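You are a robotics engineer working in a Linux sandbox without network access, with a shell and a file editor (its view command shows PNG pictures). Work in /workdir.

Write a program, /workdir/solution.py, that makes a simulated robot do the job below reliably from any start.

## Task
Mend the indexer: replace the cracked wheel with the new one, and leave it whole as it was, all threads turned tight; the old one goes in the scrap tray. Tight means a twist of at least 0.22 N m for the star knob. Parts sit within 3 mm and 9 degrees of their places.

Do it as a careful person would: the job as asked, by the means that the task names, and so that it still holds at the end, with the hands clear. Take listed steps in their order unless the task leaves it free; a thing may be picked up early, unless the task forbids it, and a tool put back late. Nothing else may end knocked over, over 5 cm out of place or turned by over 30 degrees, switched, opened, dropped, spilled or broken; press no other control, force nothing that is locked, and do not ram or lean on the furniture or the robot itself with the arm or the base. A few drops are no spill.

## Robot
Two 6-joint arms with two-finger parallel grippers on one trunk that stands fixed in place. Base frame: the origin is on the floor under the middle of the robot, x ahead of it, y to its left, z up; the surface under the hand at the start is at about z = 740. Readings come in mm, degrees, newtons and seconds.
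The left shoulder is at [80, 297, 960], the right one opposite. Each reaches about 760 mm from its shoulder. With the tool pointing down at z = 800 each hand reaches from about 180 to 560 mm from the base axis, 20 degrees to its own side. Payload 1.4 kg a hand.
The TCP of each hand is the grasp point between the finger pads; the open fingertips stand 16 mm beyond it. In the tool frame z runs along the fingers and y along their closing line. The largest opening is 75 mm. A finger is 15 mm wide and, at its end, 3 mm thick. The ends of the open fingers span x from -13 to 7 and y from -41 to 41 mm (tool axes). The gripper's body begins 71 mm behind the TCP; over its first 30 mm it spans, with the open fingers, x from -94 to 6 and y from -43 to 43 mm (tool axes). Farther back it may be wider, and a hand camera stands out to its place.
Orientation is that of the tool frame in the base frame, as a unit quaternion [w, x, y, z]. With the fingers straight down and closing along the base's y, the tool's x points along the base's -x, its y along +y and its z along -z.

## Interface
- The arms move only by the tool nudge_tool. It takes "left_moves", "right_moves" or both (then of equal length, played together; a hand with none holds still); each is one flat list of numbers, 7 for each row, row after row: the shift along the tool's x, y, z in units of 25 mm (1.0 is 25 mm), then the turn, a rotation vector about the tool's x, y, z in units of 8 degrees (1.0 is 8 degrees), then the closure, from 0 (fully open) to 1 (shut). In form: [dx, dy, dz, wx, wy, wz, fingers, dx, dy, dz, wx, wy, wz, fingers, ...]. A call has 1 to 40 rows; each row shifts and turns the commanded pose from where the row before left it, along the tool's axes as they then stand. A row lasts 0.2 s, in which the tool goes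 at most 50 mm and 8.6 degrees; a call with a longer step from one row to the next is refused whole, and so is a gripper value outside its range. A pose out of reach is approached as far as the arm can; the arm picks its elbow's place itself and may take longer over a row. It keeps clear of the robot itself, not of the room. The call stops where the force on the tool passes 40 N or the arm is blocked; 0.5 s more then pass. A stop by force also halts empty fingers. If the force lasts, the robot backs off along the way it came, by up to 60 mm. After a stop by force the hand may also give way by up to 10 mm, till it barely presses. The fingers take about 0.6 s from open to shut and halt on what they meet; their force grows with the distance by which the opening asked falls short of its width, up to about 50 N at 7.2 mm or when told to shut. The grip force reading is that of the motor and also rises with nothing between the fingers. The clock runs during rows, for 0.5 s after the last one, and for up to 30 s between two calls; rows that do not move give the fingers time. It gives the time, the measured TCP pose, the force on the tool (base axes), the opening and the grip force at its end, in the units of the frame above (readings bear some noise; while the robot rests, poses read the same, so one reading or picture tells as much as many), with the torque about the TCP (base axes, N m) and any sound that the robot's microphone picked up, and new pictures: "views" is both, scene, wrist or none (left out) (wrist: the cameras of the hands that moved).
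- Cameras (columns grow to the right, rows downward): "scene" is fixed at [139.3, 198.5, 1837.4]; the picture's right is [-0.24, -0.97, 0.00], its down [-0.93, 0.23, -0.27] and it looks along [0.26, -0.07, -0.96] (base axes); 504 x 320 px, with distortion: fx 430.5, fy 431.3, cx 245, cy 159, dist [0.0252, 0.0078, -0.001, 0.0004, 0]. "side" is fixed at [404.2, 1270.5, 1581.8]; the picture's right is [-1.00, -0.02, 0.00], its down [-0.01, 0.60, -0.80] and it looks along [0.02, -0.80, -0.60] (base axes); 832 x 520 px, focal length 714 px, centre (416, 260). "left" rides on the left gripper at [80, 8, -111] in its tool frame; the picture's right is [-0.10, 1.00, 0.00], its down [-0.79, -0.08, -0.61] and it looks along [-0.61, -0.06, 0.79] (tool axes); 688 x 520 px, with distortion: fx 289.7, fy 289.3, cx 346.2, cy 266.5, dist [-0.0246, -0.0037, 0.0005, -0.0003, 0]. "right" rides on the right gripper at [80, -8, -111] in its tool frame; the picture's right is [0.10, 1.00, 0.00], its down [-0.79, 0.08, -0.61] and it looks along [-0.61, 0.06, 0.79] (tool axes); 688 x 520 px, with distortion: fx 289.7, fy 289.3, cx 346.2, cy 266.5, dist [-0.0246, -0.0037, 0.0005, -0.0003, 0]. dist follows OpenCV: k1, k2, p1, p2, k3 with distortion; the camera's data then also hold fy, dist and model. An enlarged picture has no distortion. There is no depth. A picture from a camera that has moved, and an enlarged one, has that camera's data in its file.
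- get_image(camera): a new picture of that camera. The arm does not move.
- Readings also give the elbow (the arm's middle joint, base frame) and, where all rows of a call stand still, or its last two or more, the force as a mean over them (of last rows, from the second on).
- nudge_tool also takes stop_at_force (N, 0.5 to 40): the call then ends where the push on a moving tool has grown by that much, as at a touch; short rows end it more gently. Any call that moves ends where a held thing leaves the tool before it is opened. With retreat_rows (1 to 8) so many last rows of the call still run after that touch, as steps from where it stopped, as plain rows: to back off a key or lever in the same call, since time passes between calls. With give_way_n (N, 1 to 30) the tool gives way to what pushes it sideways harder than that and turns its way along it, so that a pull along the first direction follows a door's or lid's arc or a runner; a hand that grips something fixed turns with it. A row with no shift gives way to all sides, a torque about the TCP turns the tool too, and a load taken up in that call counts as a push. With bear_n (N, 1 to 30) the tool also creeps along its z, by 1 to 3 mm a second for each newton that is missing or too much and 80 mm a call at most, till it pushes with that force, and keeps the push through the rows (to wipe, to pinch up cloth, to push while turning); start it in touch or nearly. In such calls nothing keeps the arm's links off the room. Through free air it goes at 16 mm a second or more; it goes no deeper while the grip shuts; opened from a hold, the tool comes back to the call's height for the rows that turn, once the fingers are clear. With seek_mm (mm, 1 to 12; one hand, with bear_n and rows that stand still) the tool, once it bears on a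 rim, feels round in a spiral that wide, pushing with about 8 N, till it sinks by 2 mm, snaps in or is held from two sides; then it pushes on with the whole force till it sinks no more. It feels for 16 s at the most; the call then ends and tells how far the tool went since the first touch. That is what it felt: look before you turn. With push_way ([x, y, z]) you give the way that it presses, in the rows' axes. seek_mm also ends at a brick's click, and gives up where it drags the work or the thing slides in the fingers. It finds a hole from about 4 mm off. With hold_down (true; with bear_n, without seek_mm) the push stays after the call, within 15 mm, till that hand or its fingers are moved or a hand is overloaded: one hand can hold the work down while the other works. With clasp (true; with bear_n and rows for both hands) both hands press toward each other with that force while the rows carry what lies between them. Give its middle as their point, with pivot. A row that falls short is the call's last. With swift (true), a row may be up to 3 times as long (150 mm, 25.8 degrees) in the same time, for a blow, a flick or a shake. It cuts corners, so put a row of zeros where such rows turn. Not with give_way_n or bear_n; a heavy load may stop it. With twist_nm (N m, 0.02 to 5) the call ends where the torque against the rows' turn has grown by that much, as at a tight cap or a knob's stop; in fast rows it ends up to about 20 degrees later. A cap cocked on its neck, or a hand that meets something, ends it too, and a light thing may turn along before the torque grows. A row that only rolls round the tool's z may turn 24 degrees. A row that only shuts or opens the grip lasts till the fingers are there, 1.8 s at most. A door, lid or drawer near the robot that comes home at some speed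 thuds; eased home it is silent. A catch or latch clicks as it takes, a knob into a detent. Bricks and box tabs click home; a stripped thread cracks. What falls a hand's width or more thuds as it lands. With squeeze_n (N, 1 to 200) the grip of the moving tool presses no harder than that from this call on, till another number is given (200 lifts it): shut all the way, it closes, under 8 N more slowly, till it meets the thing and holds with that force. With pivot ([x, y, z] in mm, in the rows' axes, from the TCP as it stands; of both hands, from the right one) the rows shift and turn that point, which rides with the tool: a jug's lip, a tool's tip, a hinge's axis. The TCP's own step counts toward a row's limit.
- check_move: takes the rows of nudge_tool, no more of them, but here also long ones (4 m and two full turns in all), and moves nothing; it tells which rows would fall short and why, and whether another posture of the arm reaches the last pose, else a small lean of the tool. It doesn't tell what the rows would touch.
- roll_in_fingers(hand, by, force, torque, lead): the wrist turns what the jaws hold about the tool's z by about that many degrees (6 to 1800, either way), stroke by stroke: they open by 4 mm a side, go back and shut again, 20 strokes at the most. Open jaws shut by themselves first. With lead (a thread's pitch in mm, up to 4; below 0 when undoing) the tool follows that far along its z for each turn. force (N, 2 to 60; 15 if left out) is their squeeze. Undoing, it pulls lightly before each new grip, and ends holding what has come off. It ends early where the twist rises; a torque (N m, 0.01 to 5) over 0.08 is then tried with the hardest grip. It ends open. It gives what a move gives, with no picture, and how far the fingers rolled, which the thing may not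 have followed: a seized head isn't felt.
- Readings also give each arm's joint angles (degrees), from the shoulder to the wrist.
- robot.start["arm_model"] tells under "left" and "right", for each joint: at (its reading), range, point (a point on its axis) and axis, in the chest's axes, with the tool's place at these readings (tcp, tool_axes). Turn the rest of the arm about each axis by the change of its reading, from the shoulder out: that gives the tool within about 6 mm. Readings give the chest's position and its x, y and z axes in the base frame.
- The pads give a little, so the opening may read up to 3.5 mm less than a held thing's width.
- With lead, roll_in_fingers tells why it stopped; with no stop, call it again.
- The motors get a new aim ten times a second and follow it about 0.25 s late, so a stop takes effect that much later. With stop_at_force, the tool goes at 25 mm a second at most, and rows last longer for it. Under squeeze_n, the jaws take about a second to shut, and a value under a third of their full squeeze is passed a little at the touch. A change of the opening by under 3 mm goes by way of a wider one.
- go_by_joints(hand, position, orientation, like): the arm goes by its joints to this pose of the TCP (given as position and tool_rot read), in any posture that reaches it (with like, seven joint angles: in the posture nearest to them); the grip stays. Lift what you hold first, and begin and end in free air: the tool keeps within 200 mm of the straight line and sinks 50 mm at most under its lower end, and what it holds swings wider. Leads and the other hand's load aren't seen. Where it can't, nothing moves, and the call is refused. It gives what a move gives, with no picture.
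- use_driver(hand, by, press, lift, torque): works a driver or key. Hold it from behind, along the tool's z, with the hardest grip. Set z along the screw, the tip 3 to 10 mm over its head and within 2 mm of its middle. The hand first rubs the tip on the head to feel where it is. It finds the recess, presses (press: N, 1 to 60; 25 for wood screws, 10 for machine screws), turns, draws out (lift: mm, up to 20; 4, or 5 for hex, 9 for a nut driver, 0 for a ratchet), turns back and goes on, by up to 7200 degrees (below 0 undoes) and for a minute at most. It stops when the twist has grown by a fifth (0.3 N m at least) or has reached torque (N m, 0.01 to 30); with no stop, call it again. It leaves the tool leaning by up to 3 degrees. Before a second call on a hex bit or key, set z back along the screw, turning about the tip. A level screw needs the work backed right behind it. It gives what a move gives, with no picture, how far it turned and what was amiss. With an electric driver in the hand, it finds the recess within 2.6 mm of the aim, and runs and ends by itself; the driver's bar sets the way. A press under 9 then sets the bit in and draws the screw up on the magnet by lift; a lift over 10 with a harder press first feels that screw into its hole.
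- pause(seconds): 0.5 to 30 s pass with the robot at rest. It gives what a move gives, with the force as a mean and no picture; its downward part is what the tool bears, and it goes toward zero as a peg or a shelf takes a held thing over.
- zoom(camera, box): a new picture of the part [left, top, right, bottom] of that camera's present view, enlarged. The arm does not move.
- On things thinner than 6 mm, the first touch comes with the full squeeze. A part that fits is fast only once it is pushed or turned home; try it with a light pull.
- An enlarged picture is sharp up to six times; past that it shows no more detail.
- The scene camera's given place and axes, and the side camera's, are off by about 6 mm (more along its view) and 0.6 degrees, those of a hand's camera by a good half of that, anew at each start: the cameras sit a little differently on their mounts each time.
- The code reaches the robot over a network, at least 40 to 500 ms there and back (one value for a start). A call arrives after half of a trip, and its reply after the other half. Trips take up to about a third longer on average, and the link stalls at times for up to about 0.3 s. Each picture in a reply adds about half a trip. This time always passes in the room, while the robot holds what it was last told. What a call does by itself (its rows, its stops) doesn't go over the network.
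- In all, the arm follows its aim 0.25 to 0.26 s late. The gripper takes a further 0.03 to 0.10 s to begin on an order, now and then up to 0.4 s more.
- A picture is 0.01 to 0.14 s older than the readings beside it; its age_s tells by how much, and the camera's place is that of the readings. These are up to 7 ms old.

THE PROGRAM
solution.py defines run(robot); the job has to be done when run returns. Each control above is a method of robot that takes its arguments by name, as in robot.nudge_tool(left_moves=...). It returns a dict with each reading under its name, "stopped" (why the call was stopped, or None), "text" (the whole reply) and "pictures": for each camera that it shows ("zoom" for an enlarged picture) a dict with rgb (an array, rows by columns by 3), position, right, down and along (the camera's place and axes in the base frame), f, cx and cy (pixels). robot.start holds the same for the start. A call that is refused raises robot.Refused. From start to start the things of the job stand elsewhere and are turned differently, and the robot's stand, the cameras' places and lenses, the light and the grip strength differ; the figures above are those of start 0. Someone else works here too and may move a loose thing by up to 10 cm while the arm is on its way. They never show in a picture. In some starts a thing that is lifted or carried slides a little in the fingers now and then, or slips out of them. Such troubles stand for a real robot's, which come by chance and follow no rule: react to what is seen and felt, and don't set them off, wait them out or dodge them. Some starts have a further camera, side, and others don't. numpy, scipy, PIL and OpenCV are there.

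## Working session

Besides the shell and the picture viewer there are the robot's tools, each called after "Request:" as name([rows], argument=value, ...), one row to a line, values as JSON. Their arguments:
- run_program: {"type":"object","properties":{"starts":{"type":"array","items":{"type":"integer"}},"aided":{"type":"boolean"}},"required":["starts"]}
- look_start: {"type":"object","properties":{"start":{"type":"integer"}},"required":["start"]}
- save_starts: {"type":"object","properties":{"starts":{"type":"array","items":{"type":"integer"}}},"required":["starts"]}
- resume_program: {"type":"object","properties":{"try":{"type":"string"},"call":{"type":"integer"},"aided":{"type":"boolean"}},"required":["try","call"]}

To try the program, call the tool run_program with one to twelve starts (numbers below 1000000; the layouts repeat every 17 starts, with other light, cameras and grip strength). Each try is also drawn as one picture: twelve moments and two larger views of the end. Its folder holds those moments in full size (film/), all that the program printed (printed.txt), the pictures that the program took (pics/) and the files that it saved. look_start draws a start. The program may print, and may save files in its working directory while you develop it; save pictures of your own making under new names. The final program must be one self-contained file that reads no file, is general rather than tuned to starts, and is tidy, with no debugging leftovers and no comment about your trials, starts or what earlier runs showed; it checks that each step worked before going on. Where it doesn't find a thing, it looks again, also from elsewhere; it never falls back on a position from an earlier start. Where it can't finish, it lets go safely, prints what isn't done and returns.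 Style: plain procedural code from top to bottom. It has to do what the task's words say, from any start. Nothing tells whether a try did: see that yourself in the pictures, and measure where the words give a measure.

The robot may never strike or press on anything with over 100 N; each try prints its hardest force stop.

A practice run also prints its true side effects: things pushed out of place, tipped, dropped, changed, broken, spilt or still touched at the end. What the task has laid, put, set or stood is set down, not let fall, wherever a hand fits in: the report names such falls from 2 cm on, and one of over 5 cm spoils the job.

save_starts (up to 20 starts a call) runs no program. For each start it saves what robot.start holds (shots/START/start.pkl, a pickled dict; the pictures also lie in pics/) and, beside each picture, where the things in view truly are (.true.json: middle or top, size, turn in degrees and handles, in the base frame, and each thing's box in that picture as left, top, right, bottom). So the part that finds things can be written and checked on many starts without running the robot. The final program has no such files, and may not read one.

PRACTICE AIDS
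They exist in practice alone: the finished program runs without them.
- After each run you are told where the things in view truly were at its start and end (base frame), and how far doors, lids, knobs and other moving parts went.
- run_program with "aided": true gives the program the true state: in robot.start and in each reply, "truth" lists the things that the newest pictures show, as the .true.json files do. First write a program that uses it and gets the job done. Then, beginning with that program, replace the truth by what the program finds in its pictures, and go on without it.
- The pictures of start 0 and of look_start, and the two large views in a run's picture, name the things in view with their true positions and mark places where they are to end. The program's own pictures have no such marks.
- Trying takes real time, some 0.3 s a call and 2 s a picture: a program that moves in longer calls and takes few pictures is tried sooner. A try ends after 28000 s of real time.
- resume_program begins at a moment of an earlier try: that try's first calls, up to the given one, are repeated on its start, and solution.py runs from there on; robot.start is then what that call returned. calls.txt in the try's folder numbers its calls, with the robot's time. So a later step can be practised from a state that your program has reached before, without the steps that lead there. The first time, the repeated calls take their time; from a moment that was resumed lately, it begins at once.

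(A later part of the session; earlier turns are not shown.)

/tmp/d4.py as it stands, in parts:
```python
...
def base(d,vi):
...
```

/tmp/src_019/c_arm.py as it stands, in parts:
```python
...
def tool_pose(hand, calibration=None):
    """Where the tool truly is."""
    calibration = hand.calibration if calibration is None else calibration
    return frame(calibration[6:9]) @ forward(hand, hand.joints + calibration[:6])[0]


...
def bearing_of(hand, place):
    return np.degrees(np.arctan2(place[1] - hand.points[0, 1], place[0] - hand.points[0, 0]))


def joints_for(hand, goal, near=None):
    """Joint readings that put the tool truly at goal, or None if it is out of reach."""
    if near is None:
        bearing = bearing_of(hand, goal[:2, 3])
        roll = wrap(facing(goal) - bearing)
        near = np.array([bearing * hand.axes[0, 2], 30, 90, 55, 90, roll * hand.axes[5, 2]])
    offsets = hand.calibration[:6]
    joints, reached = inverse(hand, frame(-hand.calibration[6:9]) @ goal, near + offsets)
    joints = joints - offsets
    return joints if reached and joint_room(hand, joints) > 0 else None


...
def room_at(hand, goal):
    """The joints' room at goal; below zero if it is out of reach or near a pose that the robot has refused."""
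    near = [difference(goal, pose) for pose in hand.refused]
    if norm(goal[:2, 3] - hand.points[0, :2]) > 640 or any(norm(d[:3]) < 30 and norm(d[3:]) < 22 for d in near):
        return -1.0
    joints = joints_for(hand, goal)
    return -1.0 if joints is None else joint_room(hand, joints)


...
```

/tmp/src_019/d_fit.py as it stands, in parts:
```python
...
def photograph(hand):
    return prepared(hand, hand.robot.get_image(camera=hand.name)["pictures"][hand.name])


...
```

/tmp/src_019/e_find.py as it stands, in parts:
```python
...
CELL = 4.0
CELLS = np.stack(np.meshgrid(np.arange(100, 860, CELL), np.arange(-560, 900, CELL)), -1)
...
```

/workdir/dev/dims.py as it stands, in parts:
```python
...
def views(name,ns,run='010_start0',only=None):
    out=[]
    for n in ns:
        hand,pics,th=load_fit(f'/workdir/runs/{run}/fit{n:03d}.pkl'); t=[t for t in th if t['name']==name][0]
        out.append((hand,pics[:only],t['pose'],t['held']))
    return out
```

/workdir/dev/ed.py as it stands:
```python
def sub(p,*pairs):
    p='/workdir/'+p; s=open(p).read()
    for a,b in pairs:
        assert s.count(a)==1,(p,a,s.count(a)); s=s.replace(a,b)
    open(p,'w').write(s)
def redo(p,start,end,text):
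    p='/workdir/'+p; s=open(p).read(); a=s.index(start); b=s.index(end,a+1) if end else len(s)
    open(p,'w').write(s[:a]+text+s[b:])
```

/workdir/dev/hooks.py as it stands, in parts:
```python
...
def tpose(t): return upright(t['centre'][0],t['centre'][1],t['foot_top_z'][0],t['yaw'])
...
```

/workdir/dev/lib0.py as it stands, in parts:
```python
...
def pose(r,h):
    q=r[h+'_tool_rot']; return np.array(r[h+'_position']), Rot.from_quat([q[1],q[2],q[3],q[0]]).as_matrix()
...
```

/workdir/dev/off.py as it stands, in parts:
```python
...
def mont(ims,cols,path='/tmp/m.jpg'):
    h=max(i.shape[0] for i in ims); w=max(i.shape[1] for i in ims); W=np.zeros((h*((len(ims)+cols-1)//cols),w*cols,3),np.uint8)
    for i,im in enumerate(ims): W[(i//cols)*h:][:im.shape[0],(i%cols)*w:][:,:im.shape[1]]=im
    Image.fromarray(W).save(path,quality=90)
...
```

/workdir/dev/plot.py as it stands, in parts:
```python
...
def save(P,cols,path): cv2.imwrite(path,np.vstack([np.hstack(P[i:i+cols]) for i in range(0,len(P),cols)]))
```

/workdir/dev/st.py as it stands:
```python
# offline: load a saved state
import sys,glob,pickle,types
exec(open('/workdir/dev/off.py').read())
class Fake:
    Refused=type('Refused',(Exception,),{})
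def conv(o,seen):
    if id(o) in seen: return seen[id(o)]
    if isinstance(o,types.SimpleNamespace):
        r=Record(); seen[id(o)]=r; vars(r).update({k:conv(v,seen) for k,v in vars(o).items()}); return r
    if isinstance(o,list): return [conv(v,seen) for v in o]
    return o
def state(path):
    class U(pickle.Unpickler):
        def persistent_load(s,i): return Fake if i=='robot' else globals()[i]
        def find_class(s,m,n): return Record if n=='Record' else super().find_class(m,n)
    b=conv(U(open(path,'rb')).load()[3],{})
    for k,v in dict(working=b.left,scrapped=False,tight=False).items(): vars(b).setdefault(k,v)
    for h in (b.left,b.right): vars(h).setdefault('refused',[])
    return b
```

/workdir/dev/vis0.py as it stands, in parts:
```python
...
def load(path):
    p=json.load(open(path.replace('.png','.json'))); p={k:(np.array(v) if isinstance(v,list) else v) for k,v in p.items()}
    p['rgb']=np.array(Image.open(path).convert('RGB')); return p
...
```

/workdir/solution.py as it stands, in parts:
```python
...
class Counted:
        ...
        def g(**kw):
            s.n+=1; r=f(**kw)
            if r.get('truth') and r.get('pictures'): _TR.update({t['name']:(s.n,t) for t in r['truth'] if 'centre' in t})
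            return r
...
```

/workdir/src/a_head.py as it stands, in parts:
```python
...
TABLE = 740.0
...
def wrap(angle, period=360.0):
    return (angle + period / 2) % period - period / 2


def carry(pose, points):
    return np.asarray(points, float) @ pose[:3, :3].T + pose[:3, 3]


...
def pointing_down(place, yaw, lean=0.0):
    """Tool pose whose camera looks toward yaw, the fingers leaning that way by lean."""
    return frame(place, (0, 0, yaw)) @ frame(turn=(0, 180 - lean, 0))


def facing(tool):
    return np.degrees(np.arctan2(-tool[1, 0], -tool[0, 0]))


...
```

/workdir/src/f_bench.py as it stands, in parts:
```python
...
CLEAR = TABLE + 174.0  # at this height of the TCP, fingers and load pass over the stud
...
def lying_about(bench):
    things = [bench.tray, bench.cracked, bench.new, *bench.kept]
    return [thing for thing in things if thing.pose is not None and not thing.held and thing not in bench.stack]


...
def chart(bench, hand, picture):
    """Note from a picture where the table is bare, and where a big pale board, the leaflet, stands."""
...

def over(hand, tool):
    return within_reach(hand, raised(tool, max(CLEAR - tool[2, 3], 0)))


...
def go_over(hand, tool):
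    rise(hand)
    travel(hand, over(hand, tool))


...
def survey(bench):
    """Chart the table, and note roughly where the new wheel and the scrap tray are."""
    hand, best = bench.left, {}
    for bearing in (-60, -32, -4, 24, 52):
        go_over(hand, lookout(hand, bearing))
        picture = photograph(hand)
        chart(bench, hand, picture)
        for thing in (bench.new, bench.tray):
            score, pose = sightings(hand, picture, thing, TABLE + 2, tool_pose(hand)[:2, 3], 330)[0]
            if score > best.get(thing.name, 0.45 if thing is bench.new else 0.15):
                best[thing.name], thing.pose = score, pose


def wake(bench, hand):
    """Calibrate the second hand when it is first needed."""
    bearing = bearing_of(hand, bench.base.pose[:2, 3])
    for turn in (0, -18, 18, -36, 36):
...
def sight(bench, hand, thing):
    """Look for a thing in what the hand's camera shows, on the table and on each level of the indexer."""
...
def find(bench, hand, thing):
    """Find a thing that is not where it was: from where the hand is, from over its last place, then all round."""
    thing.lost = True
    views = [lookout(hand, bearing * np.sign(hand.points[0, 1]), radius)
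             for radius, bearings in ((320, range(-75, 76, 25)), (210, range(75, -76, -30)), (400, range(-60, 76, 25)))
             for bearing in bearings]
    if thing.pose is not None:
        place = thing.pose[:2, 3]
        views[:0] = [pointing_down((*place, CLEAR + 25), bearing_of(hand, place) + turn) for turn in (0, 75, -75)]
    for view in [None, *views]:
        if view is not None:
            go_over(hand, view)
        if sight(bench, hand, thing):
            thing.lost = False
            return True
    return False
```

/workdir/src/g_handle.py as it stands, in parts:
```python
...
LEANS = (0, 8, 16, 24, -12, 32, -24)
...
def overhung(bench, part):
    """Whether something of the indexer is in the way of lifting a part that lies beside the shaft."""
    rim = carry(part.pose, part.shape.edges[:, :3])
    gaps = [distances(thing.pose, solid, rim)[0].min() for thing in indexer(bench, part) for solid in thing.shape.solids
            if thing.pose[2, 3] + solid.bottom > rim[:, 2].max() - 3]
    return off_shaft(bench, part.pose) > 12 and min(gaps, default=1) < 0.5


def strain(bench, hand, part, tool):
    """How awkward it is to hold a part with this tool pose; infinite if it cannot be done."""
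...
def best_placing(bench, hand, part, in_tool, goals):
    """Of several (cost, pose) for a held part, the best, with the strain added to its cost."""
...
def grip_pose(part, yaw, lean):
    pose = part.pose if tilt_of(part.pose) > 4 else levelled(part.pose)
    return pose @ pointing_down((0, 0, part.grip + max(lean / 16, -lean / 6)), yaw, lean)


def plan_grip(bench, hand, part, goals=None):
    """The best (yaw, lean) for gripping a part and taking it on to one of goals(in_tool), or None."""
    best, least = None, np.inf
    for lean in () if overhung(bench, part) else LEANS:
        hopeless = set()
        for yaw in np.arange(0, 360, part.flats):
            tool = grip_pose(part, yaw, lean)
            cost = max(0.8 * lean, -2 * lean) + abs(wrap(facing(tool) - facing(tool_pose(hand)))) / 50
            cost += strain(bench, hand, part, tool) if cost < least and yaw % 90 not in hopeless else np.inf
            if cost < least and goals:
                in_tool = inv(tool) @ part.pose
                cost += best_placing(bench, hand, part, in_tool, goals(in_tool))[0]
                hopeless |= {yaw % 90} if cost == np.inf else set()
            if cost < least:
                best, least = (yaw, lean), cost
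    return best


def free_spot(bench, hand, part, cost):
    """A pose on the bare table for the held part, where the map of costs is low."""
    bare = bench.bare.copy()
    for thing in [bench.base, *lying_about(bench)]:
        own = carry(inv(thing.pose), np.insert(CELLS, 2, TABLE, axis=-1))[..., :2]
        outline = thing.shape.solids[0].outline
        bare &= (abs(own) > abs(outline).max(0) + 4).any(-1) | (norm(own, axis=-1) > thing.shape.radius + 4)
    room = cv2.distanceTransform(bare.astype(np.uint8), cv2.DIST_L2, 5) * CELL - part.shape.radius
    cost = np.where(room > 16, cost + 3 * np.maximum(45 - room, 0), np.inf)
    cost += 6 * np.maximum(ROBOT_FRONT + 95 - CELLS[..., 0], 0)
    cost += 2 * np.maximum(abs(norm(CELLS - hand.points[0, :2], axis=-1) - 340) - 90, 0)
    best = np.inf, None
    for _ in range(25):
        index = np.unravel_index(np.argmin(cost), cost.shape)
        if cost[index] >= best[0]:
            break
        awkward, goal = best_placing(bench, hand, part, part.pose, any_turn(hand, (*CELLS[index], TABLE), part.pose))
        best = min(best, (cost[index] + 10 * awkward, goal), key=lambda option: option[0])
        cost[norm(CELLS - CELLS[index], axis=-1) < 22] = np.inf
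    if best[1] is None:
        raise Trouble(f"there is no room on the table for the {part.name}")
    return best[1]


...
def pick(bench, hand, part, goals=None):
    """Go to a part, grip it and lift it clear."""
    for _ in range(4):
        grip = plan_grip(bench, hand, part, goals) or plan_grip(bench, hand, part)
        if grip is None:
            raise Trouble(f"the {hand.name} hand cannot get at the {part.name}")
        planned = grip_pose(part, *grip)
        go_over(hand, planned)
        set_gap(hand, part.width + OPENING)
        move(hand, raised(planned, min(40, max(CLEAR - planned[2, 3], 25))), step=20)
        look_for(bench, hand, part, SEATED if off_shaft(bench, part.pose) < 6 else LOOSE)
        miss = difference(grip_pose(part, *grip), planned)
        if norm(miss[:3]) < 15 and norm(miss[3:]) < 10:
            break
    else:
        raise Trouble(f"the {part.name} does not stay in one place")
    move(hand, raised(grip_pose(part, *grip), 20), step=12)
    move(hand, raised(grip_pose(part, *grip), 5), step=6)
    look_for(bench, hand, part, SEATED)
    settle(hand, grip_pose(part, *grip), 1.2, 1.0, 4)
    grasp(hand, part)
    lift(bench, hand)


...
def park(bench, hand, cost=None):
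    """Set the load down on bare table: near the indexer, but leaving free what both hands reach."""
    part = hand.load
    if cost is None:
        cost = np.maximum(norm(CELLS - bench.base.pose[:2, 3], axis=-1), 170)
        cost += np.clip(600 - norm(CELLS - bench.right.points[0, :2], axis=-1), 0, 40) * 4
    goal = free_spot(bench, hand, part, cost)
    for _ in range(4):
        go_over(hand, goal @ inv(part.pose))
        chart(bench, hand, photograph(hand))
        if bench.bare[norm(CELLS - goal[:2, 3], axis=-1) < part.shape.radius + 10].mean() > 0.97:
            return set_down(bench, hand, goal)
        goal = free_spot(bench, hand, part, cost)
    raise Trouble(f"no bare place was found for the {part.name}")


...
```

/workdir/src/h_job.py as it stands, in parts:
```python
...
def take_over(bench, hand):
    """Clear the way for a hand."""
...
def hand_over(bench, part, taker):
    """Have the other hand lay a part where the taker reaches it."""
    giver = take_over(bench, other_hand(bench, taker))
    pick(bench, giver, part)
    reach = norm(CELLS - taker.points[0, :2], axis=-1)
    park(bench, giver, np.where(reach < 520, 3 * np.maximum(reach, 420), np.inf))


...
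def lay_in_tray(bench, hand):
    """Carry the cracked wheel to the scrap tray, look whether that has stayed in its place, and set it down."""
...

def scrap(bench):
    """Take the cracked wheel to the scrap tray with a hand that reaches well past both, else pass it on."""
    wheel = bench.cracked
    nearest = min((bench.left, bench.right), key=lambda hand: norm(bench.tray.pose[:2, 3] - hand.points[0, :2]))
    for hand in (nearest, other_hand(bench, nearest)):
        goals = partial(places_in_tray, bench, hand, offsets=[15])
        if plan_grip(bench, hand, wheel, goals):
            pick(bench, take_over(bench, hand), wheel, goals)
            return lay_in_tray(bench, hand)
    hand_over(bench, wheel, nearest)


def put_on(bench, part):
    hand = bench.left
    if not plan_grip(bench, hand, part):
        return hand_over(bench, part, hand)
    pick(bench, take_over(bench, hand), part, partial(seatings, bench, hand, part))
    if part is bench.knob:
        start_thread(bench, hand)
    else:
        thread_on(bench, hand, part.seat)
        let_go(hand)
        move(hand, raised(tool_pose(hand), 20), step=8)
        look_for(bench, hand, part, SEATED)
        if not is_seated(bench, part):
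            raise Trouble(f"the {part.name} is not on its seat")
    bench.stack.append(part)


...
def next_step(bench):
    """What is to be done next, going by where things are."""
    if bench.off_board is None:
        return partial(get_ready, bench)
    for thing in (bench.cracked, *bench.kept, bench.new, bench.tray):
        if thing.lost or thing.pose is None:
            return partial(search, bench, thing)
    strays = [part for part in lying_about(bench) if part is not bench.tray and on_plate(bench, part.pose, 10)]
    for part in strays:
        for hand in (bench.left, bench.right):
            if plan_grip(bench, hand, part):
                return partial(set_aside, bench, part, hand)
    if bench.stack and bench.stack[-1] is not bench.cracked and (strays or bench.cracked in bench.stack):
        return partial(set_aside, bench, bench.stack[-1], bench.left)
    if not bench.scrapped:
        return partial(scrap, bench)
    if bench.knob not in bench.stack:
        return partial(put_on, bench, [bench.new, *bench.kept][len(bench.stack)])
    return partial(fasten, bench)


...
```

```bash
cd /workdir; cat > /tmp/e.py <<'EOF'
import sys; sys.path.insert(0,'dev')
from ed import *
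sub('src/c_arm.py',('''def joints_for(hand''','''def reach_to(hand, places):
    return norm(places - hand.points[0, :2], axis=-1)


def joints_for(hand'''),
("if norm(goal[:2, 3] - hand.points[0, :2]) > 640 or","if reach_to(hand, goal[:2, 3]) > 640 or"))
sub('src/f_bench.py',
('''def over(hand, tool):''','''def view_of(hand, thing, turn):
    place = thing.pose[:2, 3]
    return pointing_down((*place, CLEAR + 25), bearing_of(hand, place) + turn)


def over(hand, tool):'''),
('''                best[thing.name], thing.pose = score, pose
''','''                best[thing.name], thing.pose = score, pose
    if bench.tray.pose is not None:
        go_over(hand, view_of(hand, bench.tray, 75))
        chart(bench, hand, photograph(hand))
        sight(bench, hand, bench.tray)
'''),
('''        place = thing.pose[:2, 3]
        views[:0] = [pointing_down((*place, CLEAR + 25), bearing_of(hand, place) + turn) for turn in (0, 75, -75)]
''','''        views[:0] = [view_of(hand, thing, turn) for turn in (75, -75, 0)]
'''))
redo('src/g_handle.py','def plan_grip','    cost = np.where(room > 16','''def plan_grip(bench, hand, part, goals=None):
    """The least cost of gripping a part and taking it on to one of goals(in_tool), and that grip's (yaw, lean)."""
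    best = np.inf, None
    for lean in () if overhung(bench, part) else LEANS:
        hopeless = set()
        for yaw in np.arange(0, 360, part.flats):
            tool = grip_pose(part, yaw, lean)
            cost = max(0.8 * lean, -2 * lean) + abs(wrap(facing(tool) - facing(tool_pose(hand)))) / 50
            cost += strain(bench, hand, part, tool) if cost < best[0] and yaw % 90 not in hopeless else np.inf
            if cost < best[0] and goals:
                in_tool = inv(tool) @ part.pose
                cost += best_placing(bench, hand, part, in_tool, goals(in_tool))[0]
                hopeless |= {yaw % 90} if cost == np.inf else set()
            if cost < best[0]:
                best = cost, (yaw, lean)
    return best


def can_grip(bench, hand, part):
    return plan_grip(bench, hand, part)[1] is not None


def room_for(bench, part):
    """A map of how much bare table a part would have all round it."""
    bare = bench.bare.copy()
    for thing in [bench.base, *lying_about(bench)]:
        own = carry(inv(thing.pose), np.insert(CELLS, 2, TABLE, axis=-1))[..., :2]
        outline = thing.shape.solids[0].outline
        bare &= (abs(own) > abs(outline).max(0) + 4).any(-1) | (norm(own, axis=-1) > thing.shape.radius + 4)
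    return cv2.distanceTransform(bare.astype(np.uint8), cv2.DIST_L2, 5) * CELL - part.shape.radius


def free_spot(bench, hand, part, cost):
    """A pose on the bare table for the held part, where the map of costs is low."""
    room = room_for(bench, part)
''')
sub('src/g_handle.py',
("abs(norm(CELLS - hand.points[0, :2], axis=-1) - 340)","abs(reach_to(hand, CELLS) - 340)"),
("600 - norm(CELLS - bench.right.points[0, :2], axis=-1), 0, 40","600 - reach_to(bench.right, CELLS), 0, 40"),
("plan_grip(bench, hand, part, goals) or plan_grip(bench, hand, part)\n","plan_grip(bench, hand, part, goals)[1] or plan_grip(bench, hand, part)[1]\n"))
sub('src/h_job.py',("reach = norm(CELLS - taker.points[0, :2], axis=-1)","reach = reach_to(taker, CELLS)"),
("    if not plan_grip(bench, hand, part):","    if not can_grip(bench, hand, part):"),
("            if plan_grip(bench, hand, part):","            if can_grip(bench, hand, part):"))
redo('src/h_job.py','def scrap(','def put_on','''def scrap(bench):
    """Take the cracked wheel to the scrap tray in one go if a hand reaches both with ease, else by way of the table."""
    wheel, hands = bench.cracked, (bench.left, bench.right)
    goals = {hand: partial(places_in_tray, bench, hand, offsets=[12]) for hand in hands}
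    costs = {hand: plan_grip(bench, hand, wheel, goals[hand])[0] for hand in hands}
    hand = min(hands, key=costs.get)
    shared = (reach_to(bench.left, CELLS) < 470) & (reach_to(bench.right, CELLS) < 470) & (CELLS[..., 0] > 270)
    if costs[hand] == np.inf or costs[hand] > 22 and wheel in bench.stack and room_for(bench, wheel)[shared].max() > 20:
        return hand_over(bench, wheel, min(hands, key=lambda hand: reach_to(hand, bench.tray.pose[:2, 3])))
    pick(bench, take_over(bench, hand), wheel, goals[hand])
    lay_in_tray(bench, hand)


''')
EOF
python3 /tmp/e.py; cat > /tmp/t.py <<'EOF'
exec(open('/workdir/dev/st.py').read())
import time,json
for r in sorted(glob.glob('/workdir/runs/019_*')):
    try: b=state(r+'/state6.pkl')
    except Exception as e: continue
    n=int(r.split('start')[1])%17
    T={}
    for f in glob.glob(f'/workdir/shots/{n}/pics/*.true.json'):
        d=json.load(open(f)); d=d if isinstance(d,list) else d.get('things',d)
        T.update({t['name']:t for t in d if 'centre' in t})
    tr=b.base.pose@inv(tpose(T['indexer base']))@tpose(T['scrap tray']); err=(b.tray.pose-tr)[:2,3]; b.tray.pose=tr
    t=time.time()
    out=[plan_grip(b,h,b.cracked,partial(places_in_tray,b,h,offsets=[12])) for h in (b.left,b.right)]
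    shared = (reach_to(b.left, CELLS) < 470) & (reach_to(b.right, CELLS) < 470) & (CELLS[..., 0] > 270)
    print(r[-7:],n,b.base.pose[:2,3].round(),b.tray.pose[:2,3].round(),err.round(),[(round(float(c),1),g and g[1]) for c,g in out],'room',room_for(b,b.cracked)[shared].max().round(),round(time.time()-t,1))
EOF
python3 /tmp/t.py
```

```text
start35 1 [353.  70.] [ 406. -192.] [-16.  21.] [(inf, None), (3.8, 0)] room -4.0 8.8
start36 2 [362. 175.] [393. -55.] [-5. 13.] [(4.5, 0), (26.8, 32)] room -6.0 2.1
start37 3 [456.  95.] [ 460. -149.] [-12.  33.] [(26.2, 32), (28.4, 32)] room 4.0 5.7
start38 4 [417. 226.] [363. -46.] [-8. -1.] [(3.3, 0), (inf, None)] room 4.0 1.7
start39 5 [338. 205.] [ 402. -124.] [-7. 17.] [(19.3, 16), (27.2, 32)] room 31.0 4.5
start41 7 [383. 172.] [ 462. -139.] [-11.  28.] [(25.8, 32), (27.0, 32)] room 18.0 5.5
start42 8 [481. 107.] [ 552. -138.] [-22.  22.] [(inf, None), (30.0, 32)] room 32.0 1.9
start45 11 [428. 140.] [ 511. -185.] [-9. 11.] [(inf, None), (26.7, 32)] room 44.0 1.7
start47 13 [366.  26.] [ 420. -248.] [-31.  25.] [(inf, None), (3.2, 0)] room 2.0 0.8
```

```bash
cd /workdir; cat > /tmp/t.py <<'EOF'
exec(open('/workdir/dev/st.py').read())
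ims=[]
for r in ['35','37','41','39','42','47']:
    b=state(f'/workdir/runs/019_start{r}/state6.pkl')
    im=np.zeros((*b.bare.shape,3),np.uint8); im[b.bare]=(90,120,160); im[b.pale]=(200,200,200)
    for h in (b.left,b.right):
        for R in (470,540): im[abs(reach_to(h,CELLS)-R)<2]=(255,255,0)
    for t in [b.base,*lying_about(b)]:
        o=carry(t.pose,np.insert(t.shape.solids[0].outline,2,0,axis=1))[:,:2]
        cv2.polylines(im,[np.round((o-CELLS[0,0])/CELL).astype(np.int32)],True,(255,0,0),1)
    im=np.ascontiguousarray(np.transpose(im,(1,0,2))[::-1,::-1]); ims.append(cv2.resize(im,None,fx=1.6,fy=1.6))
mont(ims,2)
EOF
python3 /tmp/t.py
```

```text
(no output)
```

View /tmp/m.jpg

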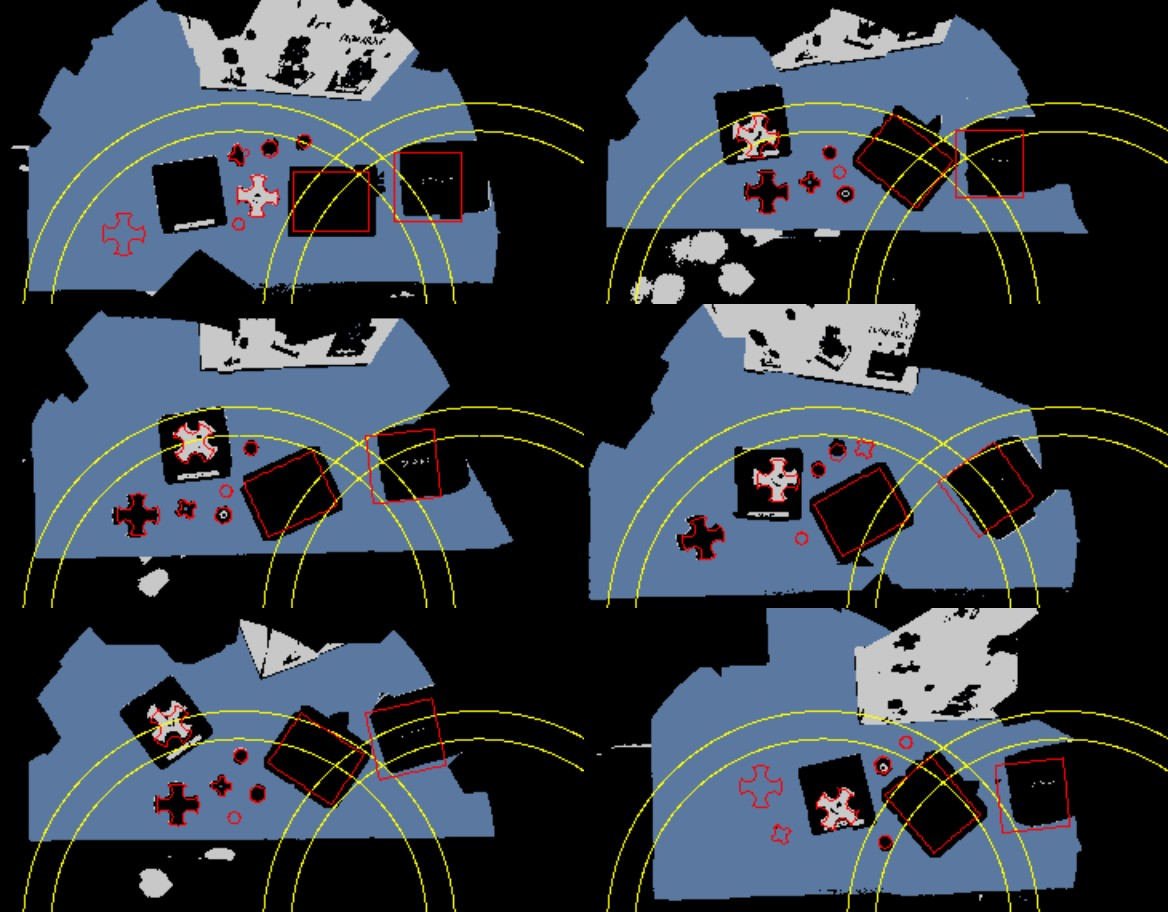

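```bash
cd /workdir; python3 -c "
from PIL import Image
import numpy as np
Image.fromarray(np.vstack([np.array(Image.open(f'runs/019_start37/fit{n:03d}.jpg')) for n in (50,56)])).save('/tmp/m.jpg',quality=90)"
```

```text
(no output)
```

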